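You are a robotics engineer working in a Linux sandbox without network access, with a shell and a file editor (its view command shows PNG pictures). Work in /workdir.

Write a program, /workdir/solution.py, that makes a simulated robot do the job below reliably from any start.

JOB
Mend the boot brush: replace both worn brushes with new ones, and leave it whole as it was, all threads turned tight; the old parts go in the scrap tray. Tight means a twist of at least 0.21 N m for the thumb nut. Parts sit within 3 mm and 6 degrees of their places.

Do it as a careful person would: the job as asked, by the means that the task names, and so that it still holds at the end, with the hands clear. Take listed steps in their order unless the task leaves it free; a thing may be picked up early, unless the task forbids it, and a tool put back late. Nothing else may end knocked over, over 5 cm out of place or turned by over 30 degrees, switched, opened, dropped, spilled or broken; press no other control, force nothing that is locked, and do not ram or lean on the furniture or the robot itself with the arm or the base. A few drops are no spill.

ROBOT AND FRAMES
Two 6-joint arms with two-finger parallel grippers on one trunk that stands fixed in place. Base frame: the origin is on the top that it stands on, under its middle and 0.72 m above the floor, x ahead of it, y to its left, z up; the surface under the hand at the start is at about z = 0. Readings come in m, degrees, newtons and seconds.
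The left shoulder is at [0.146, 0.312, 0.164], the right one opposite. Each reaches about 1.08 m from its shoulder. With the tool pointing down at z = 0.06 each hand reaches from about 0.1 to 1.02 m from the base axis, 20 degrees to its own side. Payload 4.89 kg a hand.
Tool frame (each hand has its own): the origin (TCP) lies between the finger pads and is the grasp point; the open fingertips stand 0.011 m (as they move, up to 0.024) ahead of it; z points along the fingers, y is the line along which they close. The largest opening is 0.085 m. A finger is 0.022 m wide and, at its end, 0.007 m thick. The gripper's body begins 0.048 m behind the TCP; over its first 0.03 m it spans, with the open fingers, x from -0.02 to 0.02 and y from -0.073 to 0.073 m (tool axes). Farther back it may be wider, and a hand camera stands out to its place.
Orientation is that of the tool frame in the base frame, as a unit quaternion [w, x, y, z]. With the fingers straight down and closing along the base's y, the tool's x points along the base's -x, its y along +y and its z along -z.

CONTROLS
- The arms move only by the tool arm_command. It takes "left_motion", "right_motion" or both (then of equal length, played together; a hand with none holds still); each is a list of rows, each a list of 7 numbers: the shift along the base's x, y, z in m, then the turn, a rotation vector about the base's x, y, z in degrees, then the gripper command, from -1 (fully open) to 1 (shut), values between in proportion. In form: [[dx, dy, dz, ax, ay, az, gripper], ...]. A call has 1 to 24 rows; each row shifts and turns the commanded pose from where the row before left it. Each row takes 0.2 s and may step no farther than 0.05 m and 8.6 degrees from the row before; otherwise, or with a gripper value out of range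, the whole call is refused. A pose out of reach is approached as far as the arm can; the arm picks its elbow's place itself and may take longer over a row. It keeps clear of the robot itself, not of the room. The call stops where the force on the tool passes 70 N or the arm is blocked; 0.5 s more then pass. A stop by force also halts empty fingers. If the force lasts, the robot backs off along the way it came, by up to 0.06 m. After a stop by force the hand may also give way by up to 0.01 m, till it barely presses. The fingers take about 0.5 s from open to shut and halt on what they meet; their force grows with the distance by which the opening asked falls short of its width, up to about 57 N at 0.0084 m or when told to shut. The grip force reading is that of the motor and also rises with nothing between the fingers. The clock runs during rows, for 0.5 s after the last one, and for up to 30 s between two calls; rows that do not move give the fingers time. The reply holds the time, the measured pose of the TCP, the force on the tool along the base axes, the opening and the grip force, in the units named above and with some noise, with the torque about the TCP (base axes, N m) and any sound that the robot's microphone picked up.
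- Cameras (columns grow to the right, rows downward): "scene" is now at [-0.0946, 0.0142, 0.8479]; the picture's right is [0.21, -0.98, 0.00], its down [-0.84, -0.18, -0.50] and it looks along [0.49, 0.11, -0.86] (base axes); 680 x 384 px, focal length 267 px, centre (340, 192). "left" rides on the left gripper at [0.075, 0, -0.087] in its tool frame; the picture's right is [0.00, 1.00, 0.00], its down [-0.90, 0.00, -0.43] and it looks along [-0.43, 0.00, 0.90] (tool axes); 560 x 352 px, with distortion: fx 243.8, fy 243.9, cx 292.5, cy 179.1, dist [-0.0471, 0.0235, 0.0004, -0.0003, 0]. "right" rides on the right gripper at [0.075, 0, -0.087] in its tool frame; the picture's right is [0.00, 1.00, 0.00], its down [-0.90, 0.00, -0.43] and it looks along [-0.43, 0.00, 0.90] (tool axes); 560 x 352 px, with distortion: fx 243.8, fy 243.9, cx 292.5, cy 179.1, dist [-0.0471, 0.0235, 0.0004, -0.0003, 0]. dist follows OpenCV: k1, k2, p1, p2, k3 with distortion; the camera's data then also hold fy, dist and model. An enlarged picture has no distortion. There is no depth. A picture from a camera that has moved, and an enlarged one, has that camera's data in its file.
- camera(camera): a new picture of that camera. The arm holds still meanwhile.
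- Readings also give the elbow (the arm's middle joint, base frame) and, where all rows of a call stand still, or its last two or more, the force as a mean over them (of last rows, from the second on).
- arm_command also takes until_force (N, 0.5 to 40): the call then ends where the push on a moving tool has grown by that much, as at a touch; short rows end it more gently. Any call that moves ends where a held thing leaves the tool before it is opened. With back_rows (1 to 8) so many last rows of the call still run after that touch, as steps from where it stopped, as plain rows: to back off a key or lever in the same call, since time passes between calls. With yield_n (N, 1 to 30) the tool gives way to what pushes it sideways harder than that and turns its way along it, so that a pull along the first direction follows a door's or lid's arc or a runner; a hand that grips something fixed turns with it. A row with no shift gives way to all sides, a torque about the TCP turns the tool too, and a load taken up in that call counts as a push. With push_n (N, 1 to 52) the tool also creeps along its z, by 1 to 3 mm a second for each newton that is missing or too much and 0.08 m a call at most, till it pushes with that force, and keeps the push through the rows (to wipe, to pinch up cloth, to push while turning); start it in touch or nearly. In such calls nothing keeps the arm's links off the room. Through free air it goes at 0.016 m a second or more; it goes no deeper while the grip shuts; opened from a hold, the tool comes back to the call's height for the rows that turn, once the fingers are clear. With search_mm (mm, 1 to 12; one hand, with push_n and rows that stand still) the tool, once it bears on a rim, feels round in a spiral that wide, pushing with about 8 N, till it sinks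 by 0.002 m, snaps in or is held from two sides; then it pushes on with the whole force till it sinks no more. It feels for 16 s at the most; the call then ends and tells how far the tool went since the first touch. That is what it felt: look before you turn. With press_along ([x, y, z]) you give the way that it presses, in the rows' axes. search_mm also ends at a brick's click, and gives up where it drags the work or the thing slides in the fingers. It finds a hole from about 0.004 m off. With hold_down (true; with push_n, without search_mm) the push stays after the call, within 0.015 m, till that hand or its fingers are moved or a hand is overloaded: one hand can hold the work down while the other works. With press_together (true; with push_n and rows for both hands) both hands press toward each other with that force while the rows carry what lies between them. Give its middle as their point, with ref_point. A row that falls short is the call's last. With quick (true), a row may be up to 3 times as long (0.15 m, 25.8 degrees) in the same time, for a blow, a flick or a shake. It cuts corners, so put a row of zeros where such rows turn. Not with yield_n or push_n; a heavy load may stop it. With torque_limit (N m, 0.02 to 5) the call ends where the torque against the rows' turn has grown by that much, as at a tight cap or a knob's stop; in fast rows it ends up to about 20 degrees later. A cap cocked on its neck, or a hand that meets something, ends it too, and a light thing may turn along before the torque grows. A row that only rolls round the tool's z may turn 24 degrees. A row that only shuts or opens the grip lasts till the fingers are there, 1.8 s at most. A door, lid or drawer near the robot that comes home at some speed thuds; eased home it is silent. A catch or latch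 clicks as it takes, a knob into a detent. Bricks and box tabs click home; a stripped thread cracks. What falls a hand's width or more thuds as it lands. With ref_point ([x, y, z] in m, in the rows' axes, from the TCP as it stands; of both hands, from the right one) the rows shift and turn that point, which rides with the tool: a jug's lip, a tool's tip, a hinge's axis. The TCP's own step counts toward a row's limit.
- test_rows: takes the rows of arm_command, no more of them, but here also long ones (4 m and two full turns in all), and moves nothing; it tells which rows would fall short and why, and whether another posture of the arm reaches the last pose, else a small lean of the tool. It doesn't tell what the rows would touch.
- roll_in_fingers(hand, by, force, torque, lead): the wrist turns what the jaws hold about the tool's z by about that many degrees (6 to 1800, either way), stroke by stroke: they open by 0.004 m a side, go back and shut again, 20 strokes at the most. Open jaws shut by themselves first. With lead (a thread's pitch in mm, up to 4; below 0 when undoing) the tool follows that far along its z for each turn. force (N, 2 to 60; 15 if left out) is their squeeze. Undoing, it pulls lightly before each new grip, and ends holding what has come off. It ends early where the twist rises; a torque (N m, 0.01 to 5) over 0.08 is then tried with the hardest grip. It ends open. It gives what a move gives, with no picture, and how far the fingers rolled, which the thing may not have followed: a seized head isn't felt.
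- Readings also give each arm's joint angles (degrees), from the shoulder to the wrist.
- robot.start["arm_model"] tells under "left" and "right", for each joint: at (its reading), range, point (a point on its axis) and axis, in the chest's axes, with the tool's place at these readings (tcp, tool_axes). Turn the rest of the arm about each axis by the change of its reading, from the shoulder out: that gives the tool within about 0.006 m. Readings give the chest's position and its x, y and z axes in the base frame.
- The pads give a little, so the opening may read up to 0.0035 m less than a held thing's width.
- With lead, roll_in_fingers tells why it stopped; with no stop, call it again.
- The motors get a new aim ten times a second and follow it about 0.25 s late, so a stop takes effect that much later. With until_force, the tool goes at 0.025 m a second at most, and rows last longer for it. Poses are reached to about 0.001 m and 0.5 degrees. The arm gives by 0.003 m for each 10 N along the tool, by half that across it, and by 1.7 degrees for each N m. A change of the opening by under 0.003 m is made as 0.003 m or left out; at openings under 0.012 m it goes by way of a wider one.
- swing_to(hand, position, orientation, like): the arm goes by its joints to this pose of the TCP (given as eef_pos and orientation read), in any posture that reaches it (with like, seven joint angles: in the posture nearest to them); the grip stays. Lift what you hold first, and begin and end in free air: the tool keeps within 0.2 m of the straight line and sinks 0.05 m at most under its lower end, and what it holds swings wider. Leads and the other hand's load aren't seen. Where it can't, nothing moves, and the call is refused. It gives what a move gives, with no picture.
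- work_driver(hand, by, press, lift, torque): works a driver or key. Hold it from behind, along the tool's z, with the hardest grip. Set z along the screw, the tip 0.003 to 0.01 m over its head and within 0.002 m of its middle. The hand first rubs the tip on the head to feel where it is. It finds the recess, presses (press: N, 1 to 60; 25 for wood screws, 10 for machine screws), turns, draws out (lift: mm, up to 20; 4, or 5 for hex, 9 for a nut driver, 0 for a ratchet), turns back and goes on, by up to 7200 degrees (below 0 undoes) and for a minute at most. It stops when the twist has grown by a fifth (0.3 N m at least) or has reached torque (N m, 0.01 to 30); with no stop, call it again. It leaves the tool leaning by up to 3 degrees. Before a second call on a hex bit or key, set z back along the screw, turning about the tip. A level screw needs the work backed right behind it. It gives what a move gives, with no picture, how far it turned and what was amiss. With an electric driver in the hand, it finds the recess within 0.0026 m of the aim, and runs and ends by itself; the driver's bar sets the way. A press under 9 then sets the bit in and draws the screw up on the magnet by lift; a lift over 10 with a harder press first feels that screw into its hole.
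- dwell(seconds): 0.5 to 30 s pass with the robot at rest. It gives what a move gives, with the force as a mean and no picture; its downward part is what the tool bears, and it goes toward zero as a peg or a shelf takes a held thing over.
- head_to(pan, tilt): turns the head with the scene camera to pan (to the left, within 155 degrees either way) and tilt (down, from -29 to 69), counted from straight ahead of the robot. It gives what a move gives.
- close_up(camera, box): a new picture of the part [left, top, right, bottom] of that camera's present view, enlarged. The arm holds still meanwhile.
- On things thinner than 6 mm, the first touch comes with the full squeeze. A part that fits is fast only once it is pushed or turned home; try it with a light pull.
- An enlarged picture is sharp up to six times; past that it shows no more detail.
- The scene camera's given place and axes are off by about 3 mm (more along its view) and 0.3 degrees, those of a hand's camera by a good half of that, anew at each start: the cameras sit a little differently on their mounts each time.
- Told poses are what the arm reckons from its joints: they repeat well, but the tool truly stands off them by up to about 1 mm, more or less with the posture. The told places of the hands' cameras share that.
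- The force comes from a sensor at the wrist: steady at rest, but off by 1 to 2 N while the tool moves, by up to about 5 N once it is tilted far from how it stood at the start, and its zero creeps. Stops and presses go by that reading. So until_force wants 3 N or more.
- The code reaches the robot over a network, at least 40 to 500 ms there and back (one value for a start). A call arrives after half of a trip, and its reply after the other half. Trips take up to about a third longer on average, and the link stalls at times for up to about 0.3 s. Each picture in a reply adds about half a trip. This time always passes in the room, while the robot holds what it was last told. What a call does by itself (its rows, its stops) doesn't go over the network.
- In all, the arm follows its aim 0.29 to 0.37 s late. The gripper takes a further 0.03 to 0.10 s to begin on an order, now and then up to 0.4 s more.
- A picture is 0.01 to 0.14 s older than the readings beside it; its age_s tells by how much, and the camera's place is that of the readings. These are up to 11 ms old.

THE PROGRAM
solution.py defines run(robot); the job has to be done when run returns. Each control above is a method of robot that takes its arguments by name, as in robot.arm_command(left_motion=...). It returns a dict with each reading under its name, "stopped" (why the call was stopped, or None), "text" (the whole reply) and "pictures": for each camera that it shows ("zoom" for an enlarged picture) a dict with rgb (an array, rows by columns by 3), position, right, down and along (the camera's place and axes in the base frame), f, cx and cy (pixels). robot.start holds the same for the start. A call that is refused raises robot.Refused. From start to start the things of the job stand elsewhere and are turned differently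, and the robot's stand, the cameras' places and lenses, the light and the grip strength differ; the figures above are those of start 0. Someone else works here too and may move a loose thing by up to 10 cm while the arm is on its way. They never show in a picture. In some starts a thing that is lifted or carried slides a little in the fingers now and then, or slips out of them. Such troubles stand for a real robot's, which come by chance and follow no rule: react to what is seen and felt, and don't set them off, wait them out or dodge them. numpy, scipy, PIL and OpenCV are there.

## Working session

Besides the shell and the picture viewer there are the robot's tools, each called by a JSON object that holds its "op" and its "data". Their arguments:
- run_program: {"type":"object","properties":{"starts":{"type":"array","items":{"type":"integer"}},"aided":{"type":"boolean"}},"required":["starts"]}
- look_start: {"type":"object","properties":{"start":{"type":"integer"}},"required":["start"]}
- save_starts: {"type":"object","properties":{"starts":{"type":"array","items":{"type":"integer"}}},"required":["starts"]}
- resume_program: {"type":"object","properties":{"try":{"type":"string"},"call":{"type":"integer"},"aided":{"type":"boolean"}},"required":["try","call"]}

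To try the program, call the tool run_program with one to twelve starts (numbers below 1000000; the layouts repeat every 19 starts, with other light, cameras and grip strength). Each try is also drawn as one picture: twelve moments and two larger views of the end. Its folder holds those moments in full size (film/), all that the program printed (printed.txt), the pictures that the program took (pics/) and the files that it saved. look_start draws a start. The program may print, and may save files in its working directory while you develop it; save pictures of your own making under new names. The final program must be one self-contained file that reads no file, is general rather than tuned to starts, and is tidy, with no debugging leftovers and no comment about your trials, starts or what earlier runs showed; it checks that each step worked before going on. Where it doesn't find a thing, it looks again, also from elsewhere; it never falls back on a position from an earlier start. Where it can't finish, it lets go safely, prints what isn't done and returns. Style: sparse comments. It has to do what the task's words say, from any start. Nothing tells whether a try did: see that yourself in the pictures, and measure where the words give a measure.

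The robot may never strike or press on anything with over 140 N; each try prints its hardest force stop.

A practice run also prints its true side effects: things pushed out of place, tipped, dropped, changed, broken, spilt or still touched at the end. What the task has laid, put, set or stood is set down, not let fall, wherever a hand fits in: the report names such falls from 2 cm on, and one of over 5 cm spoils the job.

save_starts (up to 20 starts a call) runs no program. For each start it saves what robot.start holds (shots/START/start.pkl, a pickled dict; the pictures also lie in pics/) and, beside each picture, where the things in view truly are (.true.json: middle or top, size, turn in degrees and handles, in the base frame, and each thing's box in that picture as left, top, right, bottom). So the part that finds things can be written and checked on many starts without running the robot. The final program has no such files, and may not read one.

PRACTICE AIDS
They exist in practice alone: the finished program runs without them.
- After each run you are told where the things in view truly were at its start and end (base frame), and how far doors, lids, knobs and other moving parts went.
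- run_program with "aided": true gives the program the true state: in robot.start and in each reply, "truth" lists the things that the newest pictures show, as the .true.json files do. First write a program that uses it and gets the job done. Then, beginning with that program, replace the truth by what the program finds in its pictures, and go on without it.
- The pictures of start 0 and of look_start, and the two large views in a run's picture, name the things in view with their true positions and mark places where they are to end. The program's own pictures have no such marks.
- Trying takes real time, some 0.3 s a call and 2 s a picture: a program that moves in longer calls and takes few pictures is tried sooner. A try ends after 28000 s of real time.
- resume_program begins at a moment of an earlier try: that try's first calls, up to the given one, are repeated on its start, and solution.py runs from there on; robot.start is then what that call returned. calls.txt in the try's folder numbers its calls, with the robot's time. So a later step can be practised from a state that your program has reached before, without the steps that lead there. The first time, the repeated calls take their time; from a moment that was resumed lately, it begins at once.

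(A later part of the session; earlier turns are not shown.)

```bash
cd /workdir && sed -n 520,810p dev/part2.py; cat dev/harness.py dev/x2.py dev/x3.py dev/build.sh dev/rv.py
```

```text
                return seen, width
        raise Trouble(f"the {part.name} isn't where it was")

    def take_hold(self, part, goals=(), wrist=None):
        tool, width = self.approach(part, goals, self.arm.wrist if wrist is None else wrist)
        self.go(tool @ pose([0, 0, -0.035]))
        if self.feel(tool, 8) > 0.003 and self.feel(tool, 8) > 0.003:
            raise Trouble(f"the fingers met something on the way to the {part.name}")
        self.arm.grip(SHUT)
        if abs(self.arm.opening - width) > 0.003:
            raise Trouble(f"the fingers missed the {part.name}")

    def lift(self, part):
        """Raises the gripped part, clear of the studs if it is on them."""
        self.load, self.hold, start = part, inv(self.arm.pose) @ part.pose, self.arm.aim
        points = carried(inv(self.frame.pose) @ part.pose, part.shape.points())
        height = STUD_TOP * MM + 0.008 - points[:, 2].min() if FRAME.distance(points).min() < 0.005 else 0.0
        goal, was_mounted, part.mounted = raised(start, max(height, 0.015)), part.mounted, False
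        if self.feel(goal, 9) > 0.003 and self.feel(goal, 6) > 0.003:
            self.feel(start, 12)
            self.release()
            part.mounted = was_mounted
            raise Trouble(f"the {part.name} is stuck")

    def fetch(self, part, goals):
        """Takes the part so that it can be brought to one of the goals, regripping it if need be."""
        for _ in range(5):
            if self.load is not part:
                self.take_hold(part, goals)
                self.lift(part)
            if self.suited(goals, self.hold):
                return
            self.set_aside()
        raise Trouble(f"the {part.name} can't be turned the right way")

    def bring(self, goal, height, accuracy):
        """Brings the load to a height over its goal, by how it is seen to lie in the fingers."""
        self.travel(raised(goal, height + 0.02) @ inv(self.hold))
        for _ in range(4):
            seen = self.check_hold()
            misses = carried(raised(goal, height) - self.load.pose, self.load.shape.corners())
            if norm(misses[..., :2], axis=-1).max() < accuracy and abs(misses[..., 2]).max() < accuracy + MM:
                break
            self.go(raised(goal, height) @ inv(self.load.pose) @ self.arm.aim)
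        return seen

    def release(self):
        self.load = None
        if self.arm.state["left_grip_force"] > 5:
            self.arm.grip(min(WIDEST, self.arm.opening + 0.01))
        self.go(self.arm.aim @ pose([0, 0, -HOVER]))

    def set_down(self, goal):
        part = self.load
        self.bring(goal, 0.03, 2.5 * MM)
        bottom = raised(self.arm.aim, -0.035)
        if self.feel(bottom, 4, 0.003) > 0.009 and self.feel(bottom, 6, 0.002) > 0.012:
            self.go(raised(self.arm.aim, 0.03))
            raise Trouble(f"something lies where the {part.name} was to go")
        self.release()
        if not self.observe(part):
            self.locate(part)

    def lying(self, part, rest, x=0.0, y=0.0, yaws=(0, 90, 180, 270)):
        return [self.mat.pose @ pose([x, y, 0], yaw=yaw) @ rest @ twin for yaw in yaws for twin in part.kind.twins]

    def free_spot(self):
        """A bare place on the mat for the load: nuts along its near edge, large parts along the far one."""
        part, points = self.load, self.load.shape.points()
        frame, tray = ((inv(self.mat.pose) @ thing.pose)[1, 3] for thing in (self.frame, self.tray))
        now = yaw_of(inv(self.mat.pose) @ part.pose)
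        for rest in [part.kind.rests[0], *part.kind.tilts]:
            flat, small = rest is part.kind.rests[0], part.kind is NUT_KIND
            wanted = (-0.11, tray) if flat and small else (0.11 * flat, (frame + tray) / 2)
            yaws = [yaw for yaw in (0, 90, 180, 270) if self.suited(self.lying(part, rest, *wanted, [yaw]), self.hold)]
            spots = product(np.arange(-0.11, 0.111, 0.005), np.arange(-0.44, 0.441, 0.005), yaws[:1] if flat and small else yaws)
            for x, y, yaw in sorted(spots, key=lambda spot: 5 * abs(spot[0] - wanted[0]) + abs(spot[1] - wanted[1])
                                    + abs((spot[2] - now + 180) % 360 - 180) / 200):
                taken = carried(pose([x, y, 0], yaw=yaw) @ rest, points)
                on_mat = (abs(taken[:, :2]) < BOARD.boxes[0, 1, :2] - 0.008).all()
                if on_mat and self.clearance(carried(self.mat.pose, taken)).min() > (0.022 if small else 0.014):
                    for goal in self.suited(self.lying(part, rest, x, y, [yaw]), self.hold):
                        if min(self.finger_room(part, goal, goal @ inv(self.hold), self.arm.opening + 0.014)) > 0.003:
                            return goal
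        raise Trouble(f"there is no free place for the {part.name}")

    def set_aside(self):
        self.set_down(self.free_spot())

    def seats(self, part):
        return [self.frame.pose @ part.seat @ twin for twin in part.kind.twins]

    def over_seat(self, part):
        return part.pose[2, 3] - (self.frame.pose @ part.seat)[2, 3]

    def seated(self, part):
        return any(np.less(gap(part.pose, seat), (0.003, 4)).all() for seat in self.seats(part))

    def thread_on(self, part, short=0.0):
        """Lowers a part over its studs, to so far short of its seat."""
        self.fetch(part, self.seats(part))
        height = STUD_TOP * MM - part.seat[2, 3] + part.kind.half_height + 0.007
        for _ in range(3):
            self.sight_studs(self.nearest(self.seats(part)))
            if not self.bring(self.nearest(self.seats(part)), height, 0.7 * MM):
                raise Trouble(f"the {part.name} lies askew in the fingers")
            over = self.arm.aim
            bottom = raised(over, short - height - 0.003)
            entered = self.feel(raised(over, -0.0105), 5, 0.0012) < 0.002
            down = entered and any(self.feel(bottom, force, 0.002) < 0.005 for force in (5, 10))
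            if down or self.feel(over, 16) > 0.003:
                part.mounted = True
                return self.release()
        raise Trouble(f"the {part.name} doesn't go on")

    def press_home(self, part):
        """Presses with the fingertips where a part hangs highest on its studs."""
        spots = carried(inv(part.pose) @ self.frame.pose, np.c_[STUDS * [0.5, 1], np.zeros(4)] * MM) * [1, 1, 0]
        highest = max(carried(part.pose, spots[part.shape.distance(spots) < 0]), key=lambda spot: spot[2])
        over = self.arm.join(np.r_[highest + [0, 0, part.kind.half_height + 0.05], 0, 0, 0, self.arm.wrist])
        self.arm.grip(SHUT)
        self.travel(over)
        self.feel(raised(over, -0.055), 12)
        self.go(over)
        self.arm.grip(WIDEST)

    # ---- nuts

    def wind(self, wrist):
        """Opens and turns the hand towards a wrist angle, by whole flats of the nut."""
        self.arm.roll(30 * int((wrist - self.arm.wrist) / 30), NUT_WIDTH + 0.012)

    def unscrew(self, nut):
        self.take_hold(nut, wrist=-WRIST_RANGE)
        opening = SHUT
        for _ in range(14):
            turn = WRIST_RANGE - self.arm.wrist
            if not self.arm.roll(turn, opening, THREAD * turn / 360, torque_limit=1.5):
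                raise Trouble("a thumb nut doesn't turn")
            nut.pose = raised(nut.pose, THREAD * turn / 360) @ pose(yaw=turn)
            if self.over_seat(nut) > 5 * THREAD:
                self.arm.grip(SHUT)
                before = self.arm.pose[2, 3]
                self.arm.nudge(0.003)
                if self.arm.pose[2, 3] - before > 0.002:
                    nut.pose = raised(nut.pose, 0.003)
                    return self.lift(nut)
                self.arm.nudge(-0.003)
            self.wind(-WRIST_RANGE)
            opening = NUT_WIDTH - 0.0015
        raise Trouble("a thumb nut doesn't come free")

    def run_down(self, nut):
        """Turns a nut down to the clamp with a light grip, and eases it again till all four are on."""
        self.take_hold(nut, wrist=WRIST_RANGE)
        left = self.over_seat(nut)
        for _ in range(10):
            turn = -WRIST_RANGE - self.arm.wrist
            sink = np.clip(left + 0.5 * MM, 0, THREAD * -turn / 360)
            left -= sink
            if not self.arm.roll(turn, NUT_WIDTH - 0.0015, -sink, torque_limit=SNUG):
                self.arm.roll(min(30, WRIST_RANGE - self.arm.wrist), SHUT)
                break
            self.wind(WRIST_RANGE)
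        self.release()
        nut.pose = raised(self.frame.pose @ nut.seat, 0.004)
        if not self.observe(nut) or self.over_seat(nut) > 2 * MM:
            nut.mounted = self.over_seat(nut) < 5 * THREAD
            raise Trouble("a thumb nut hasn't run down to the clamp")

    # ---- the steps

    def find_parts(self):
        self.survey()
        self.calibrate()

    def take_off(self, part):
        if part.mounted and part.kind is NUT_KIND:
            self.unscrew(part)
        self.fetch(part, self.lying(part, part.kind.rests[0]))
        self.set_aside()

    def slots(self, brush):
        slot = self.tray.pose @ pose([0, 0.037 * np.sign(brush.seat[1, 3]), 0.004 + brush.kind.half_height])
        return [slot @ pose(yaw=yaw) @ twin for yaw in (0, 180) for twin in brush.kind.twins]

    def in_tray(self, brush):
        points = carried(inv(self.tray.pose) @ brush.pose, brush.shape.points())
        return (abs(points).max(0) < [0.118, 0.093, 0.048]).all()

    def scrap(self, brush):
        self.fetch(brush, self.slots(brush))
        self.set_down(self.nearest(self.slots(brush)))
        x, y, _ = self.tray.pose[:3, 3]
        if not self.find_tray([self.look_down(x, y + side, 0.38) for side in (0.02, 0.16)]) or not self.in_tray(brush):
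            raise Trouble("a worn brush doesn't lie in the tray")

    def put_on(self, part):
        self.thread_on(part)
        seen = self.observe(part)
        for _ in range(2):
            if seen and self.over_seat(part) > 1.8 * MM:
                self.press_home(part)
                seen = self.observe(part)
        if not (seen and self.seated(part)):
            raise Trouble(f"the {part.name} doesn't lie on its seat")

    def screw_on(self, nut):
        if not nut.mounted:
            self.thread_on(nut, 6 * THREAD)
        self.run_down(nut)

    def tighten(self, nut):
        self.take_hold(nut, wrist=60)
        for _ in range(5):
            self.arm.roll(max(-66, -WRIST_RANGE - self.arm.wrist), SHUT, rate=3, torque_limit=TIGHT)
            if "torque" in (self.arm.state["stopped"] or ""):
                return self.release()
            self.wind(90)
        raise Trouble("a thumb nut doesn't get tight")

    def look_over(self):
        self.survey()
        for brush in self.worn:
            self.locate(brush)
            if not self.in_tray(brush):
                self.scrap(brush)

    def let_go(self):
        """Sets down what the hand holds, if need be right where it is, and draws the hand back."""
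        if self.load:
            with suppress(Trouble):
                self.set_aside()
        if self.load:
            self.feel(raised(self.arm.aim, MAT_TOP - self.arm.aim[2, 3]), 5)
        if self.arm.aim[2, 3] < 0.2:
            self.release()

    def take_stock(self, parts):
        self.survey()
        for part in self.parts:
            if part in parts or not part.mounted:
                self.locate(part)

    def attempt(self, step, *parts):
        for tries in range(1, 6):
            try:
                if tries > 1:
                    self.let_go()
                    self.take_stock(parts)
                return step(*parts)
            except (Trouble, self.robot.Refused) as trouble:
                if tries == 5:
                    raise
                print(f"Trying again: {trouble}.")

    def mend(self):
        crosswise = [self.nuts[k] for k in (0, 2, 1, 3)]
        plan = {
            "find the parts": [(self.arm.park_other,), (self.find_parts,)],
            "take off the thumb nuts": [(self.take_off, nut) for nut in self.nuts],
            "take off the clamp": [(self.take_off, self.clamp)],
            "scrap the worn brushes": [(self.scrap, brush) for brush in self.worn],
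            "fit the new brushes": [(self.put_on, brush) for brush in self.new],
            "put the clamp back": [(self.put_on, self.clamp)],
            "screw on the thumb nuts": [(self.screw_on, nut) for nut in crosswise],
            "tighten the thumb nuts": [(self.tighten, nut) for nut in crosswise],
            "look the work over": [(self.look_over,)],
        }
        self.left_to_do = list(plan)
        for title, steps in plan.items():
            for step in steps:
                self.attempt(*step)
            self.left_to_do.remove(title)


def run(robot):
    job = Job(robot)
    try:
        job.mend()
        print("The boot brush is mended.")
    except (Trouble, robot.Refused) as trouble:
        print(f"Giving up: {trouble}. Not done: {', '.join(job.left_to_do)}.")
        try:
            job.let_go()
        except (Trouble, robot.Refused) as trouble:
            print(f"The hand isn't clear: {trouble}.")


# ======== development harness ========
import pickle, time, os, sys, traceback
np.set_printoptions(precision=1, suppress=True, linewidth=250)
os.makedirs('v', exist_ok=True)
_H = dict(depth=0, t0=time.time(), n=0, calls=0, job=None, truth=None, pic=0)
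def _log(*a):
    j = _H['job']; t = j.arm.state['time_s'] if j else 0
    with open('log.txt', 'a') as f: print(f"[{t:6.1f}|{time.time()-_H['t0']:5.0f}|c{_H['calls']}]" + ' ' * _H['depth'], *a, file=f)
def _P(T):
    if T is None: return 'None'
    R = T[:3, :3] if T[2, 2] > 0 else T[:3, :3] @ DOWN[:3, :3]
    return f"{T[:3,3]*1000}{Rotation.from_matrix(R).as_euler('xyz', degrees=True)}" + ('' if T[2, 2] > 0 else 'v')
def _A(a):
    if isinstance(a, Thing): return f"{a.name}#{_H['job'].parts.index(a) if a in _H['job'].parts else ''}"
    if isinstance(a, np.ndarray): return _P(a) if a.shape == (4, 4) else str(a * 1000)
    if isinstance(a, (int, float, bool, np.floating, np.bool_)): return f'{a:.4g}'
    return '.' if a is not None else ''
def _wrap(name):
    f = getattr(Job, name)
    def g(self, *a, **k):
        _log(name, *map(_A, a)); _H['depth'] += 1
        try: return f(self, *a, **k)
        except Exception as e:
            if not getattr(e, 'seen', 0): _log('!!', repr(e)); e.seen = 1
            raise
        finally: _H['depth'] -= 1
    setattr(Job, name, g)
_QUIET = set('view view_of notice assembly move_frame clearance swept room follow go feel plan_grasp suited seated over_seat wind attempt mend look_down __init__ berth finger_room lying seats slots nearest in_tray stand_over find_frame find_tray'.split())
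for _n in list(vars(Job)):
    if callable(getattr(Job, _n)) and _n not in _QUIET and not _n.startswith('_'): _wrap(_n)
class _Robot:
    def __init__(s, r): s.r = r; s.start = r.start; s.Refused = r.Refused
    def __getattr__(s, name):
        def call(**k):
            o = getattr(s.r, name)(**k); _H['calls'] += 1
            if o.get('truth'): _H['truth'] = o['truth']['things'] if isinstance(o['truth'], dict) else o['truth']
            if 'left_eef_pos' in o:
                T = placed(o['left_eef_pos'], Rotation.from_quat(np.roll(o['left_orientation'], -1)))
                extra = [l[:170] for l in o['text'].split('\n') if l and not l.startswith(('left_', 'right_', 'chest', 'head', 'time_s', 'left joints', 'right joints', 'truth'))]
                _log('  >', len(k.get('left_motion', ())), {a: b for a, b in k.items() if 'motion' not in a} or '', _P(T), 'j', o['left_joint angles'][-1], 'F', o['left_force'], 'M', o['left_moment'], 'w', o['left_opening'], o['left_grip_force'], extra or '')
            return o
        return call
_vi = View.__init__
def _view_init(s, picture, where, blockers=()):
    _vi(s, picture, where, blockers); _H['pic'] += 1; s.id = _H['pic']; s.truth = _H['truth']; s.masks = []
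    os.makedirs('v', exist_ok=True)
    p = dict(picture); p['rgb'] = cv2.imencode('.png', np.ascontiguousarray(picture['rgb'], np.uint8))[1]
    pickle.dump((p, where, list(blockers), s.truth, 'where'), open(f'v/{s.id:03d}.pkl', 'wb'))
View.__init__ = _view_init
_wo = View.without
def _without(s, hulls):
    o = _wo(s, hulls); o.masks = s.masks + list(hulls); return o
View.without = _without
_fi = Fit.__init__
_NAMES = {id(NUT): 'thumb nut', id(CLAMP): 'clamp frame', id(NEW_BRUSH): 'new brush', id(WORN_BRUSH): 'worn brush', id(STUD): 'stud', id(TRAY): 'tray', id(BOARD): 'mat'}
def _fit_init(s, shape, views, guess, limits, seeds=2000, pivot=None, clearance=None):
    _fi(s, shape, views, guess, limits, seeds, pivot, clearance); _H['n'] += 1
    j = _H['job']; obst = None if clearance is None else [(t.name, t.pose) for t in [j.frame, j.tray] + j.parts if t.pose is not None and t is not clearance.keywords['skip'] and t is not j.load]
    name = _NAMES.get(id(shape), 'frame'); tr = [x for x in (views[-1].truth or []) if x['name'] == name]
    c = carried(s.pose, [0.007 * (name == 'clamp frame'), 0, 0]); e = ''
    if tr:
        x = min(tr, key=lambda x: norm(c - x['centre'])); e = f"err {(c - x['centre'])*1000} yaw {x['yaw']} tilt {x['tilt']}"
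    _log(f"  FIT{_H['n']} v{[v.id for v in views]} {name} {_P(s.pose)} val {s.value:.2f} e {s.edge:.2f} l {s.look:.2f}", e)
    pickle.dump(dict(name=name, shape=vars(shape) if name == 'frame' else None, views=[(v.id, v.masks) for v in views], guess=guess, limits=limits, pivot=pivot, seeds=seeds, obst=obst, pose=s.pose, value=s.value), open(f"v/fit{_H['n']:03d}.pkl", 'wb'))
Fit.__init__ = _fit_init
_ji = Job.__init__
def _job_init(s, robot):
    _ji(s, robot); _H['job'] = s
Job.__init__ = _job_init
_at = Job.attempt
def _attempt(s, step, *parts):
    d = {k: v for k, v in vars(s).items() if k in ('eye', 'mount', 'drift')}
    d['things'] = [{k: v for k, v in vars(t).items() if k not in ('kind', 'shape')} for t in [s.mat, s.frame, s.tray] + s.parts]
    pickle.dump(d, open(f"v/state{_H['calls']:04d}.pkl", 'wb'))
    return _at(s, step, *parts)
Job.attempt = _attempt
_run = run
def run(robot):
    try: _run(_Robot(robot))
    except Exception: _log(traceback.format_exc()); print('CRASH', traceback.format_exc()[-200:])

# practice only: lets go of the load once in each step, somewhere on its way
_D = dict(armed=False, left=None, rng=None)
_at2 = Job.attempt
def _attempt2(s, step, *parts):
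    if _D['rng'] is None: _D['rng'] = np.random.default_rng(int(s.lens['rgb'].sum()))
    _D['armed'] = bool(parts) and step.__name__ != 'tighten' and _D['rng'].random() < (0.7 if parts[0].kind is NUT_KIND else 1); _D['left'] = int(_D['rng'].integers(0, 7))
    return _at2(s, step, *parts)
Job.attempt = _attempt2
_pl = Arm.play
def _play2(s, rows, **guard):
    j = _H['job']
    if _D['armed'] and j.load and not guard and norm(np.sum(rows, 0)[:2]) > 0.03:
        if _D['left'] < len(rows):
            k = _D['left']; _D['armed'] = False; _log('DROP', j.load.name, 'row', k, 'of', len(rows))
            g = 1 - 2 * min(WIDEST, s.opening + 0.016) / WIDEST
            rows = list(rows) + [np.zeros(6)] * 7
            rows = [[*map(float, r), g if k <= i < k + 4 else 1] for i, r in enumerate(rows)]
            for first in range(0, len(rows), 24): s.state.update(s.robot.arm_command(left_motion=rows[first:first + 24]))
            return True
        _D['left'] -= len(rows)
    return _pl(s, rows, **guard)
Arm.play = _play2

# practice only: measures the twist that undoes each nut, and tightens it again
_mend = Job.mend
def _mend3(s):
    _mend(s)
    for nut in s.nuts:
        s.take_hold(nut, wrist=0); s.arm.settle(); m0 = s.arm.state['left_moment'][2]; y0 = yaw_of(s.arm.pose); out = []
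        for _ in range(7):
            s.arm.aim = s.arm.aim @ pose(yaw=-1.5); s.arm.play([[0, 0, 0, 0, 0, 1.5]] + [np.zeros(6)] * 4)
            out.append(round(s.arm.state['left_moment'][2] - m0, 2))
        print('undo', out, round(yaw_of(s.arm.pose) - y0, 1)); s.release(); s.tighten(nut)
Job.mend = _mend3
#!/bin/bash
cd /workdir
if [ "$1" = final ]; then cat dev/part1.py dev/part2.py > solution.py; else cat dev/part1.py dev/part2.py dev/harness.py $1 > solution.py; fi
cat dev/part1.py dev/part2.py > dev/lib.py
python -c "import ast;ast.parse(open('solution.py').read())" && wc -l solution.py
import sys,pickle,glob,time; sys.path.insert(0,'/workdir/dev'); sys.dont_write_bytecode=True
from lib import *
import lib
np.set_printoptions(precision=2,suppress=True,linewidth=220)
SH={'thumb nut':NUT,'clamp frame':CLAMP,'new brush':NEW_BRUSH,'worn brush':WORN_BRUSH,'stud':STUD,'tray':TRAY,'mat':BOARD}
def getview(run,i,mount=None):
    p,m,bl,t,*new=pickle.load(open(f'{run}/v/{i:03d}.pkl','rb')); p=dict(p); p['rgb']=cv2.imdecode(p['rgb'],1)
    v=View(p,m if new else told_pose(p)@m,bl); v.truth=t; v.name=f'{run[5:]} v{i}'; v.mount=m; return v
def getfit(run,i):
    d=pickle.load(open(f'{run}/v/fit{i:03d}.pkl','rb'))
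    if d['shape']: sh=Shape(8); vars(sh).update(d['shape']); d['shape']=sh
    else: d['shape']=SH[d['name']]
    d['vs']=[getview(run,k).without(m) if m else getview(run,k) for k,m in d['views']]; d['id']=i; return d
def refit(d,**k):
    d={**d,**k}; cl=None
    if d.get('obst'):
        S={**SH,'clamp':CLAMP,'frame':FRAME,'scrap tray':TRAY}
        cl=lambda P:np.min([S[n].distance(carried(inv(T),P)) for n,T in d['obst']],0)
    return Fit(d['shape'],d['vs'],d['guess'],d['limits'],d['seeds'],d['pivot'],cl)
def draw(v,items,sc=1,mask=True,text=''):
    im=v.rgb[:,:,::-1].copy()
    if mask: im[~v.free]=im[~v.free]*0.7+np.array([60,0,0])
    im=cv2.resize(im,None,fx=sc,fy=sc,interpolation=cv2.INTER_CUBIC)
    for sh,T in items:
        pt,found,n,st=v.match_edges(sh,T,1.5)
        if not len(pt): continue
        sp=v.project(carried(T,pt))[0]
        for s,f,q in zip(sp,found,st):
            ok=q>0.4 and norm(s-f)<1
            cv2.circle(im,tuple((((s+0.5)*sc-0.5)*16).astype(int)),14,(255,255,0) if ok else (255,0,255),-1,cv2.LINE_AA,4)
    cv2.putText(im,v.name+' '+text,(3,12),0,0.4,(0,0,0),3); cv2.putText(im,v.name+' '+text,(3,12),0,0.4,(255,255,255),1)
    return im
def mont(ims,cols,out='pics/a.png'):
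    H=max(i.shape[0] for i in ims);W=max(i.shape[1] for i in ims); rows=(len(ims)+cols-1)//cols
    M=np.zeros((rows*H,cols*W,3),np.uint8)
    for k,i in enumerate(ims): M[k//cols*H:k//cols*H+i.shape[0],k%cols*W:k%cols*W+i.shape[1]]=i
    cv2.imwrite(out,M)
def eul(T): return Rotation.from_matrix(T[:3,:3]).as_euler('xyz',degrees=True)
def desc(F): return f'{F.pose[:3,3]*1000} {eul(F.pose)} val {F.value:.2f} edge {F.edge:.2f} look {F.look:.2f}'
if __name__=='__main__':
    ims=[]
    for a in sys.argv[1:]:
        if a.startswith('runs'): run=a.rstrip('/'); continue
        if a[0]=='v': ims.append(draw(getview(run,int(a[1:])),[],mask=False)); continue
        d=getfit(run,int(a)); ims+=[draw(v,[(d['shape'],d['pose'])],text=f"fit{a} {d['value']:.2f}") for v in d['vs']]
    mont(ims,min(3,len(ims)))
```

```bash
cd /workdir && python dev/rv.py runs/016_start25 24 30 42 && W=190 dev/sl runs/016_start25 | head -50
```

```text
== runs/016_start25Traceback (most recent call last):
  File "<stdin>", line 3, in <module>
FileNotFoundError: [Errno 2] No such file or directory: '/workdir/runs/runs/016_start25/log.txt'
```

View /workdir/pics/a.png

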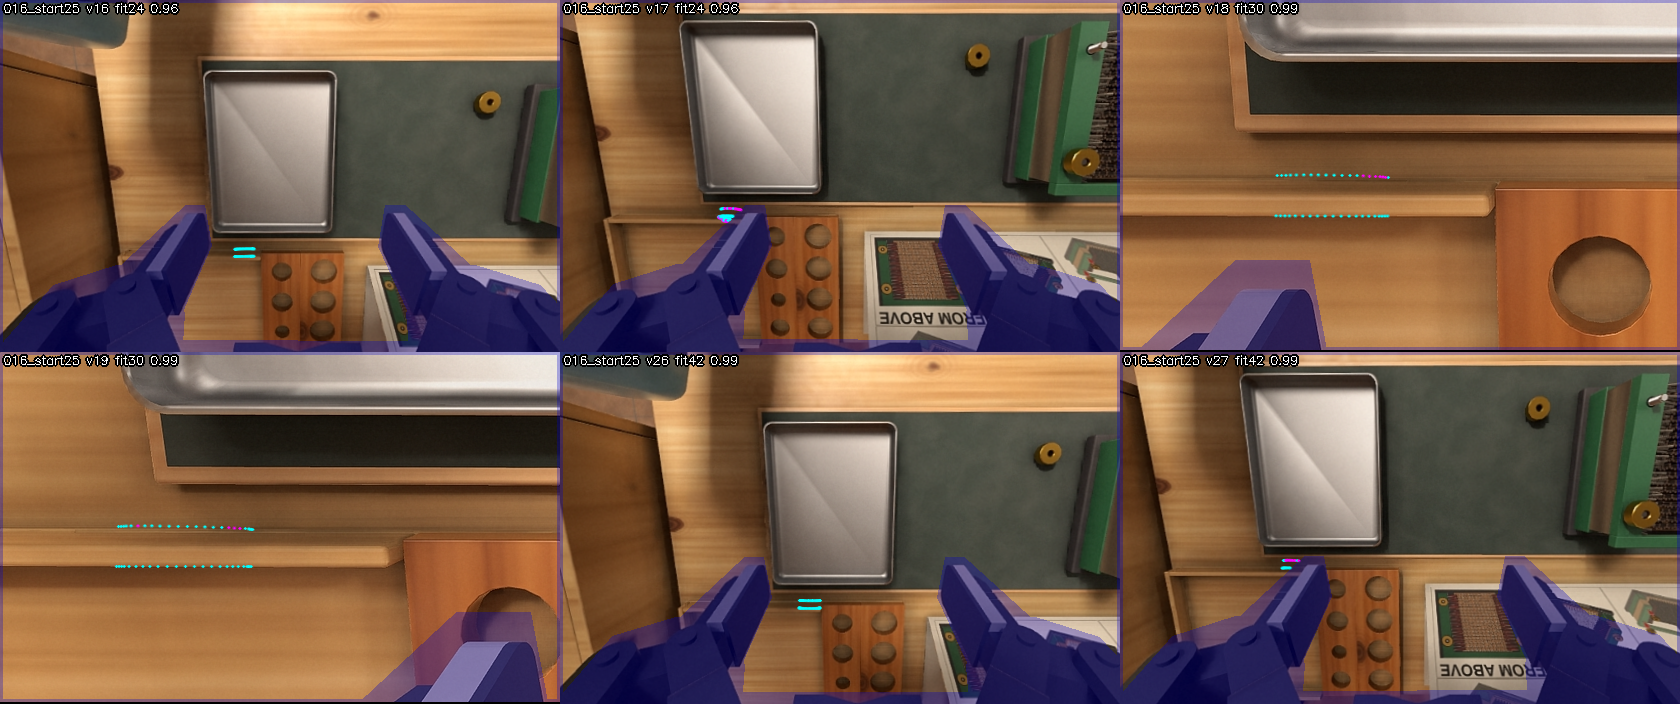

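```bash
cd /workdir && cat dev/sl dev/lg; W=200 dev/sl 016_start27 | head -40
```

```text
#!/bin/bash
# short log: drops, troubles and the best of each group of fits in a search
python - "$@" <<'P'
import sys,re
for run in sys.argv[1:]:
    print('==',run); L=open(f'/workdir/runs/{run}/log.txt').read().split('\n'); grp=None
    def flush():
        global grp
        if grp:
            v=[float(re.search(r'val +(-?[\d.]+)',g).group(1)) for g in grp]; b=grp[v.index(max(v))]
            print('   ',re.sub(r'\[ ','[',re.sub(r' +',' ',b[b.index('FIT'):]))[:150].replace('thumb ',''),v)
        grp=None
    for l in L:
        if grp is not None and 'FIT' in l: grp.append(l); continue
        flush()
        if ' identify ' in l: grp=[]
        elif any(k in l for k in ('DROP','!!',' search ',' press_home','Traceback')): print(re.sub(r' +',' ',re.sub(r'\|[ \d]*\|','|',l))[:120])
P
#!/bin/bash
# lg run pattern nth lines
awk -v p="$2" -v n="${3:-1}" -v L="${4:-40}" '$0~p{c++; if(c==n)on=1} on&&k++<L' runs/$1/log.txt | sed "s/ F \[/ F[/; s/, /,/g; s/  */ /g; s/|[ 0-9]*|/|/; s/\[ /[/g; s/ \]/]/g; s/'until_force': /uf/; s/'torque_limit': /tl/; s/stopped in row/stop/; s/(left hand): the force on the tool changed.*/ touch/; s/(left hand): the torque.*/ torque/" | cut -c1-${W:-175}
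== 016_start27
[ 151.1|c62] DROP thumb nut row 5 of 7
[ 155.4|c63] !! Trouble('the thumb nut slipped out of the fingers')
[ 194.9|c83] search thumb nut#5
    FIT19 v[16, 17] nut [272.8 -65. 16.8][0.3 0.3 -2.7] val 1.12 e 0.70 l 0.84 err [-0.2 -1. -0.2] yaw -32.0 tilt 0 [1.12, 1.03, 0.89, 1.12, 1.03, 1.0]
    FIT25 v[18, 19] nut [272.9 -64.5 16.6][-0.7 -0.2 -92. ] val 0.91 e 0.63 l 0.56 err [-0.1 -0.5 -0.4] yaw -32.0 tilt 0 [0.91, 0.76, 0.67, 0.9, 0.78, 0.68]
[ 224.7|c97] !! Trouble("the thumb nut isn't where it was")
[ 261.7|c115] search thumb nut#5
    FIT40 v[26, 27] nut [316.3 -15.9 17.2][-1.7 1.8 -28. ] val 1.03 e 0.74 l 0.58 err [0.3 -0.9 0.2] yaw -29.0 tilt 0 [1.0, 0.91, 0.69, 1.03, 0.94, 1.0]
    FIT43 v[28, 29] nut [316.5 -15.3 17.4][-0. 0.1 1.4] val 1.07 e 0.75 l 0.64 err [0.5 -0.3 0.4] yaw -29.0 tilt 0 [1.07, 0.9, 0.67, 1.07, 0.84, 0.76]
[ 404.0|c174] DROP thumb nut row 1 of 7
[ 407.8|c175] !! Trouble('the thumb nut slipped out of the fingers')
[ 449.2|c198] search thumb nut#6
    FIT63 v[41, 42] nut [395.5 74.1 16.4][3.7 -2.8 -6.6] val 1.23 e 0.75 l 0.95 err [0.5 -0.9 -0.6] yaw -7.0 tilt 0 [1.21, 1.13, 0.96, 1.23, 1.15, 1.22]
    FIT69 v[43, 44] nut [395.5 74.5 17.5][-0.4 -0.1 112.6] val 1.05 e 0.73 l 0.64 err [0.5 -0.5 0.5] yaw -7.0 tilt 0 [1.04, 0.86, 0.64, 1.05, 0.79, 0.73]
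[ 600.3|c258] DROP thumb nut row 2 of 10
[ 604.6|c259] !! Trouble('the thumb nut slipped out of the fingers')
[ 647.9|c284] search thumb nut#7
    FIT90 v[58, 59] nut [514.6 -135.2 12.3][71.6 62.1 67.3] val 0.77 e 0.47 l 0.59 err [254.6 4.8 -4.7] yaw -60.0 tilt 0 [-0.03, -0.13, 0.71, -0.03, -0.13, 0.77]
    FIT96 v[60, 61] nut [516.2 -157.1 33.4][61.4 -67.1 116.8]v val 0.90 e 0.63 l 0.54 err [256.2 -17.1 16.4] yaw -60.0 tilt 0 [0.33, 0.36, 0.51, 0.46, 0.5, 0.9]
    FIT99 v[62, 63] nut [556.9 -257.8 22. ][84.3 74.9 -99.1] val 0.71 e 0.47 l 0.47 err [296.9 -117.8 5. ] yaw -60.0 tilt 0 [0.09, -0.0, 0.71, 0.09, 0.0, -0.08]
    FIT108 v[64, 65] nut [530.7 -247.4 20. ][49.5 -70.4 129. ]v val 0.61 e 0.42 l 0.38 err [270.7 -107.4 3. ] yaw -60.0 tilt 0 [0.48, 0.46, 0.47, 0.55, 0.52, 0.61]
    FIT112 v[66, 67] nut [398. 242.1 62.8][0.1 -0.4 39.1] val 1.14 e 0.69 l 0.91 err [1. -0.9 0.8] yaw -22.0 tilt 0 [0.71, 0.67, 0.71, 1.14, 1.07, 1.12]
    FIT118 v[68, 69] nut [398. 242.3 62.2][-0.4 0.3 -171.7] val 1.12 e 0.70 l 0.84 err [1. -0.7 0.2] yaw -22.0 tilt 0 [0.56, 0.55, -0.28, 1.12, 0.95, 0.8]
[ 841.7|c368] DROP thumb nut row 2 of 11
[ 846.3|c369] !! Trouble('the thumb nut slipped out of the fingers')
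[ 890.6|c395] search thumb nut#8
    FIT139 v[84, 85] nut [309.5 213. 62.5][-0.5 -2.1 133.3]v val 0.96 e 0.64 l 0.65 err [0.5 -1. 0.5] yaw 41.0 tilt 180 [0.02, -0.07, 0.51, 0.01, 0.96, 0.74]
    FIT145 v[86, 87] nut [309.7 213.6 61.8][0.3 -0.1 -79.4]v val 1.12 e 0.70 l 0.84 err [0.7 -0.4 -0.2] yaw 41.0 tilt 180 [0.65, 0.62, -0.17, 1.1, 1.12, 0.89]
[ 917.5|c408] !! Trouble('a move was cut short')
[ 967.4|c436] !! Trouble('a move was cut short')
[1016.7|c464] !! Trouble('a move was cut short')
[1065.6|c492] !! Trouble('a move was cut short')
```

```bash
cd /workdir && grep -n '!!' runs/016_start27/log.txt | cut -c1-150 | head; W=230 dev/lg 016_start27 'cut short' 1 14 2>&1 | head -5; n=$(grep -n 'cut short' runs/016_start27/log.txt | head -1 | cut -d: -f1); sed -n "$((n-12)),$((n))p" runs/016_start27/log.txt | cut -c1-420
```

```text
94:[ 155.4|  232|c63]      !! Trouble('the thumb nut slipped out of the fingers')
165:[ 224.7|  314|c97]     !! Trouble("the thumb nut isn't where it was")
304:[ 407.8|  578|c175]      !! Trouble('the thumb nut slipped out of the fingers')
454:[ 604.6|  862|c259]      !! Trouble('the thumb nut slipped out of the fingers')
661:[ 846.3| 1164|c369]      !! Trouble('the thumb nut slipped out of the fingers')
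745:[ 917.5| 1229|c408]      !! Trouble('a move was cut short')
803:[ 967.4| 1273|c436]      !! Trouble('a move was cut short')
861:[1016.7| 1319|c464]      !! Trouble('a move was cut short')
919:[1065.6| 1365|c492]      !! Trouble('a move was cut short')
[917.5|c408] !! Trouble('a move was cut short')
[917.5|c408] let_go
[917.5|c408] release
[917.5|c409] > 2 [252.7 218.7 173.2][0. -30.4 -4.4]v j 21.3 F[-0.9,0.4,1.1] M [-0.02,-0.06,-0.05] w 0.0425 0.0 
[918.9|c409] take_stock .
[ 907.0| 1221|c405]       FIT143 v[86, 87] thumb nut [308.4 212.9  29.4][  84.6   74.9 -170.9] val -0.17 e 0.35 l 0.95 err [ -0.6  -1.1 -32.6] yaw 41.0 tilt 180
[ 907.0| 1221|c405]       FIT144 v[86, 87] thumb nut [309.8 213.6  58.1][ -0.4   0.1 100.6] val 1.10 e 0.68 l 0.85 err [ 0.8 -0.4 -3.9] yaw 41.0 tilt 180
[ 907.0| 1222|c405]       FIT145 v[86, 87] thumb nut [309.7 213.6  61.8][  0.3  -0.1 -79.4]v val 1.12 e 0.70 l 0.84 err [ 0.7 -0.4 -0.2] yaw 41.0 tilt 180
[ 907.0| 1223|c405]       FIT146 v[86, 87] thumb nut [309.5 213.5  63.1][ -5.7  43.4 -54.7] val 0.89 e 0.40 l 0.96 err [ 0.5 -0.5  1.1] yaw 41.0 tilt 180
[ 907.0| 1223|c405] take_off thumb nut#8
[ 907.0| 1223|c405]  fetch thumb nut#8 .
[ 907.0| 1223|c405]   take_hold thumb nut#8 .
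[ 907.0| 1223|c405]    approach thumb nut#8 . 2.3
[ 907.0| 1226|c406]       > 1  [350.1 271.1 229.4][ 0.1 14.8  0.1]v j 2.4 F [0.8, 0.1, 0.0] M [0.0, 0.08, 0.02] w 0.0425 0.0 
[ 913.6| 1226|c406]     travel [276.5 216.2 118.8][ -0.  -30.4  -4.4]v
[ 913.6| 1228|c407]        > 7  [276.6 216.  229.2][  0.  -30.5  -4.4]v j 18.6 F [-0.4, 0.7, 1.0] M [-0.08, 0.0, -0.07] w 0.0425 0.1 
[ 916.0| 1229|c408]        > 3  [276.5 216.9 134. ][  0.  -30.4  -4.4]v j 18.4 F [-1.2, 0.3, 1.4] M [-0.02, -0.08, -0.03] w 0.0425 0.2 ["left hand out of reach, approached as far as the arm can: row 3 (row 3: the arm would meet the robot's body; short by 0.015 m and 0.0 degrees)"]
[ 917.5| 1229|c408]      !! Trouble('a move was cut short')
```

```bash
cd /workdir && W=200 dev/sl 016_start26 016_start24 | cut -c1-200| head -70; grep -l test_rows runs/*/calls.txt | head -3
```

```text
== 016_start26
[ 139.6|c58] DROP thumb nut row 3 of 7
[ 143.8|c59] !! Trouble('the thumb nut slipped out of the fingers')
[ 180.6|c78] search thumb nut#5
    FIT22 v[16, 17] nut [253.5 -22.1 10.4][-1.8 -5.8 140.8] val 1.13 e 0.77 l 0.72 err [-0.5 -0.1 -6.6] yaw -98.0 tilt 180 [0.68, 0.65, 0.84, 1.13, 1.05, 0.97]
    FIT26 v[18, 19] nut [254.1 -22.5 17.1][-0.5 0.5 -38.9]v val 0.89 e 0.67 l 0.44 err [0.1 -0.5 0.1] yaw -98.0 tilt 180 [0.87, 0.89, 0.64, 0.84, 0.89, 0.64]
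    FIT31 v[20, 21] nut [254.5 -23.1 12.7][-0.2 0.3 20.5] val 1.01 e 0.73 l 0.54 err [0.5 -1.1 -4.3] yaw -98.0 tilt 180 [1.01, 0.9, 0.52, 1.01, 0.93, 0.93]
    FIT38 v[22, 23] nut [254.2 -22.4 16.7][0.2 0. -158.6]v val 0.98 e 0.73 l 0.50 err [0.2 -0.4 -0.3] yaw -98.0 tilt 180 [0.92, 0.98, 0.65, 0.92, 0.98, 0.68]
[ 271.0|c126] !! Trouble('the thumb nut slipped out of the fingers')
[ 320.3|c153] !! Trouble('the thumb nut slipped out of the fingers')
[ 354.6|c172] search thumb nut#5
    FIT61 v[40, 41] nut [406.7 -31.1 22.8][83.1 -74.9 4.1]v val 0.97 e 0.61 l 0.72 err [-0.3 -1.1 -0.2] yaw -1.0 tilt 90 [0.63, 0.59, 0.97, 0.95, 0.92, 0.96]
    FIT70 v[42, 43] nut [406.9 -30.4 22.7][-89.4 -77.8 178.8]v val 1.04 e 0.67 l 0.75 err [-0.1 -0.4 -0.3] yaw -1.0 tilt 90 [0.51, 0.51, 1.03, 0.67, 0.72, 1.04]
[ 410.7|c206] search thumb nut#5
    FIT81 v[49, 50] nut [371.7 -39.6 17. ][2. 7.1 106.5] val 1.18 e 0.72 l 0.92 err [-0.3 -1.6 0. ] yaw -74.0 tilt 0 [1.17, 1.07, 0.91, 1.17, 1.08, 1.18]
    FIT85 v[51, 52] nut [371.6 -38.3 16.7][-0.3 0.2 135.9] val 1.17 e 0.84 l 0.65 err [-0.4 -0.3 -0.3] yaw -74.0 tilt 0 [1.16, 0.98, 0.7, 1.17, 0.86, 0.75]
[ 540.6|c262] DROP thumb nut row 3 of 7
[ 545.0|c263] !! Trouble('the thumb nut slipped out of the fingers')
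[ 583.8|c286] search thumb nut#6
    FIT102 v[64, 65] nut [348.2 20.5 15.7][0.1 -0.7 102.8] val 1.21 e 0.75 l 0.92 err [0.2 -0.5 -1.3] yaw -17.0 tilt 0 [1.2, 1.11, 0.87, 1.21, 1.12, 1.19]
    FIT105 v[66, 67] nut [348.2 21. 16.7][-0.3 0.1 132.9] val 1.17 e 0.84 l 0.66 err [0.2 0. -0.3] yaw -17.0 tilt 0 [1.17, 0.96, 0.69, 1.17, 0.87, 0.76]
[ 717.6|c345] DROP thumb nut row 3 of 10
[ 721.8|c346] !! Trouble('the thumb nut slipped out of the fingers')
[ 762.4|c371] search thumb nut#7
    FIT127 v[80, 81] nut [372.5 198.4 64.3][7.1 -0.4 5.9]v val 0.95 e 0.60 l 0.70 err [0.5 -0.6 2.3] yaw -175.0 tilt 0 [0.05, -0.05, 0.71, 0.07, 0.95, 0.78]
    FIT132 v[82, 83] nut [372.8 198.2 61.6][1. -0.4 -55.1] val 1.14 e 0.68 l 0.91 err [0.8 -0.8 -0.4] yaw -175.0 tilt 0 [0.57, 0.56, -0.2, 1.14, 0.99, 0.82]
[ 902.1|c431] DROP thumb nut row 3 of 11
[ 906.5|c432] !! Trouble('the thumb nut slipped out of the fingers')
[ 949.8|c459] search thumb nut#8
    FIT153 v[97, 98] nut [564.1 -145.7 40.6][52.8 75.1 -35.7] val 0.69 e 0.45 l 0.48 err [302.1 -5.7 23.6] yaw -90.0 tilt 0 [0.05, -0.05, 0.59, 0.07, -0.03, 0.69]
    FIT156 v[99, 100] nut [563.2 -151.6 28. ][78.5 -74.7 -167.7]v val 0.49 e 0.28 l 0.41 err [301.2 -11.6 11. ] yaw -90.0 tilt 0 [0.44, 0.42, 0.49, 0.42, 0.45, 0.47]
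    FIT165 v[101, 102] nut [296.3 226.1 62.9][1.2 10.8 7.6] val 1.12 e 0.69 l 0.84 err [-0.7 -0.9 0.9] yaw -174.0 tilt 0 [-0.33, 0.6, 0.66, 1.1, 1.0, 1.12]
    FIT169 v[103, 104] nut [297.4 226.9 62.1][-0.6 -0.5 65.9] val 1.11 e 0.69 l 0.82 err [0.4 -0.1 0.1] yaw -174.0 tilt 0 [0.56, 0.54, 0.54, 1.11, 0.95, 0.82]
[1039.3|c509] DROP clamp row 5 of 7
[1043.5|c510] !! Trouble('the clamp slipped out of the fingers')
[1066.0|c523] search clamp#0
    FIT181 v[113, 114] clamp frame [393.2 54.1 58.1][23.3 -0. -0.5] val 1.15 e 0.73 l 0.86 err [-0.8 -1. -0.8] yaw -90.0 tilt 24 [0.7, 1.15]
    FIT183 v[115, 116] clamp frame [393.2 54. 57.7][23.3 -0.2 -0.5] val 1.22 e 0.77 l 0.90 err [-0.8 -1. -1.2] yaw -90.0 tilt 24 [0.63, 1.22]
[1102.7|c548] !! Trouble('there is no room to take the clamp')
[1143.4|c574] !! Trouble('there is no room to take the clamp')
[1183.5|c600] !! Trouble('there is no room to take the clamp')
[1223.5|c626] !! Trouble('there is no room to take the clamp')
== 016_start24
[ 131.7|c62] DROP thumb nut row 2 of 7
[ 135.1|c63] !! Trouble('the thumb nut slipped out of the fingers')
[ 166.9|c83] search thumb nut#5
    FIT24 v[16, 17] nut [510.6 -97.9 9.1][53.6 68.9 54.4] val 0.88 e 0.69 l 0.39 err [217.6 -115.9 -7.9] yaw 16.0 tilt 0 [0.67, 0.63, 0.65, 0.75, 0.83, 0.88]
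    FIT30 v[18, 19] nut [519.3 -104.5 16.2][52.8 -71. 126.8]v val 0.57 e 0.38 l 0.39 err [91.3 -218.5 -94.8] yaw -90.0 tilt 0 [0.31, 0.3, 0.4, 0.38, 0.37, 0.57]
    FIT34 v[20, 21] nut [292.4 17.5 16.8][4.4 -2. 136.2] val 1.02 e 0.69 l 0.66 err [-0.6 -0.5 -0.2] yaw 16.0 tilt 0 [1.0, 0.92, 0.61, 1.02, 0.94, 1.0]
    FIT37 v[22, 23] nut [293.2 18.3 16.6][0.2 0.1 136.3] val 1.01 e 0.71 l 0.60 err [0.2 0.3 -0.4] yaw 16.0 tilt 0 [1.01, 0.85, 0.58, 1.0, 0.85, 0.66]
[ 313.0|c152] DROP thumb nut row 6 of 7
[ 316.9|c153] !! Trouble('the thumb nut slipped out of the fingers')
[ 349.9|c175] search thumb nut#6
    FIT54 v[35, 36] nut [281.4 -59. 16.7][-0.9 -0.7 -92.2] val 1.00 e 0.69 l 0.63 err [0.4 -1. -0.3] yaw -34.0 tilt 0 [1.0, 0.91, 0.51, 1.0, 0.92, 0.99]
    FIT60 v[37, 38] nut [281.5 -58.2 16.3][0.2 0. -3.7] val 0.92 e 0.61 l 0.62 err [0.5 -0.2 -0.7] yaw -34.0 tilt 0 [0.92, 0.78, 0.57, 0.92, 0.79, 0.63]
[ 469.9|c232] DROP thumb nut row 3 of 10
[ 473.9|c233] !! Trouble('the thumb nut slipped out of the fingers')
[ 507.9|c257] search thumb nut#7
    FIT82 v[51, 52] nut [327.8 177.4 55.9][20.6 -25.8 75.6]v val 0.87 e 0.55 l 0.64 err [-1.2 3.4 -6.1] yaw -97.0 tilt 180 [-0.08, -0.15, 0.47, 0.81, 0.87, 0.75]
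    FIT88 v[53, 54] nut [329.8 174. 62. ][0. -0.3 83.5]v val 0.95 e 0.60 l 0.69 err [0.8 0. 0. ] yaw -97.0 tilt 180 [0.63, 0.62, -0.22, 0.94, 0.95, 0.87]
[ 519.2|c267] !! Trouble('there is no room to take the thumb nut')
[ 551.1|c287] !! Trouble('there is no room to take the thumb nut')
[ 580.0|c307] !! Trouble('there is no room to take the thumb nut')
[ 609.5|c327] !! Trouble('there is no room to take the thumb nut')
runs/013_start0/calls.txt
```

```bash
cd /workdir && grep -n test_rows runs/013_start0/calls.txt | head -2 | cut -c1-400; grep -A3 -m3 -n 'row\b' runs/013_start0/printed.txt | cut -c1-400 | head -20; ls runs/013_start0; sed -n '/227\.\|23[0-9]\.\|24[0-9]\./p' /dev/null; awk '/c10[0-9]\]/{on=1} on&&/c127\]/{exit} on' runs/016_start26/log.txt | sed "s/ F \[/ F[/; s/, /,/g; s/  */ /g; s/|[ 0-9]*|/|/; s/\[ /[/g; s/ \]/]/g; s/'until_force': /uf/" | cut -c1-210 | tail -32
```

```text
6:6 13.0 s test_rows
7:7 13.3 s test_rows
21:left hand would fall short: row 1 (row 1: joint 3 at its end (1 is at the shoulder); short by 0.146 m and 0.0 degrees; no clear posture reaches the last pose from here)
calls.txt
film
film.png
pics
printed.txt
solution.py
v
[242.7|c108] bring [370.9 -29.4 23.5][-90. 45. -0.1] 0.03 0.0025
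[242.7|c108] travel [371.3 -47.4 83.6][0.3 59.9 -90.2]v
[242.7|c109] > 2 [244.7 -17.6 103.3][0.1 -30.2 -23.6]v j 32.2 F[-0.7,-0.8,0.9] M [0.13,0.03,0.07] w 0.0288 45.9 
[244.1|c110] > 14 [372.1 -47.6 103.7][0.2 59.9 -90.2]v j -19.6 F[0.9,-0.5,0.1] M [-0.09,0.09,0.09] w 0.0288 46.1 
[247.7|c111] > 1 [372.1 -47.5 83.7][0.4 59.8 -90.2]v j -19.5 F[0.8,-0.5,1.0] M [-0.19,0.09,0.06] w 0.0288 46.3 
[248.7|c111] check_hold
[248.7|c112] FIT44 v[25] thumb nut [372.1 -29.8 73.9][-89.7 -44.4 179.5]v val 0.96 e 0.55 l 0.81 err [-0.9 -0.8 -0.1] yaw 180.0 tilt 90
[248.7|c113] > 1 [370.8 -46.9 63.3][-0.8 60.2 -91.2]v j -19.8 F[1.3,-0.4,0.5] M [-0.13,0.13,0.15] w 0.0288 46.1 
[250.6|c113] check_hold
[250.6|c114] FIT45 v[26] thumb nut [371. -29.1 52.9][-89.9 44.5 -0.2] val 0.93 e 0.58 l 0.70 err [0. -0.1 -0.1] yaw 180.0 tilt 90
[250.6|c115] > 12 {uf4} [370.8 -46.5 33.5][-0.8 60.2 -91.2]v j -19.9 F[1.1,-0.6,2.0] M [-0.16,0.09,0.11] w 0.0288 46.4 ["stopped in row 12 (left hand): the force on the tool changed by as much as was asked; the
[254.6|c115] release
[254.6|c116] > 1 [370.9 -46.6 33.4][-0.7 60.1 -90.6]v j -19.6 F[1.4,-0.2,1.2] M [-0.16,0.12,0.16] w 0.0387 0.1 
[255.8|c117] > 2 [370.4 -85.7 55.9][-0.7 60.1 -90.6]v j -18.5 F[0.9,0.0,1.0] M [-0.14,0.11,0.1] w 0.0387 0.1 
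[257.1|c117] observe thumb nut#5
[257.1|c118] FIT46 v[27] thumb nut [375.4 -29.2 23.5][-89.4 -44.4 179.4]v val 0.89 e 0.43 l 0.92 err [0.4 -1.2 0.5] yaw 180.0 tilt 90
[257.1|c118] take_hold thumb nut#5 .
[257.1|c118] approach thumb nut#5 . -18.5
[257.1|c119] > 1 [370.7 -85.8 55.8][-0.7 60.1 -90.6]v j -18.5 F[0.9,-0.2,1.0] M [-0.12,0.11,0.08] w 0.0429 0.0 
[259.5|c119] travel [374.7 -28.7 89.5][0.6 -0.4 -90.2]v
[259.5|c120] > 1 [370.4 -85.8 89.9][-0.9 60. -90.8]v j -18.6 F[1.0,-0.2,0.8] M [-0.11,0.1,0.09] w 0.0429 0.0 
[260.6|c121] > 8 [375.3 -28.4 89.2][0.6 -0.6 -90.2]v j -49.5 F[0.0,0.1,0.2] M [-0.02,0.01,0.02] w 0.0429 0.0 
[263.1|c121] observe thumb nut#5
[263.1|c122] FIT47 v[28] thumb nut [374.8 -27.6 25.6][-89.6 -44.4 179.4]v val 0.82 e 0.56 l 0.51 err [-0.2 0.4 2.6] yaw 180.0 tilt 90
[263.1|c123] > 1 [374.1 -27.1 81.5][0.5 -0.3 -90.2]v j -49.5 F[-0.4,-0.3,0.2] M [0.03,-0.05,0.03] w 0.0429 0.1 
[264.9|c124] > 9 {uf8} [374.4 -27. 46.8][0.5 -0.3 -90.2]v j -49.5 F[0.0,-0.4,0.2] M [0.03,0.01,0.02] w 0.0429 0.0 
[267.5|c125] > 1 [374.5 -27.2 47.7][0.5 -0.3 -90.2]v j -49.5 F[-0.2,0.6,3.8] M [-0.01,0.08,0.0] w 0.0279 45.9 
[269.4|c125] lift thumb nut#5
[269.4|c126] > 4 {uf9} [374.7 -27.3 62.1][0.6 -0.4 -90.2]v j -49.5 F[0.7,0.5,2.0] M [-0.03,0.04,0.03] w 0.0 36.5 ['stopped in row 4 (left hand): the held thing left the tool; the commanded pose is now the measu
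[271.0|c126] !! Trouble('the thumb nut slipped out of the fingers')
[271.0|c126] let_go
[271.0|c126] release
```

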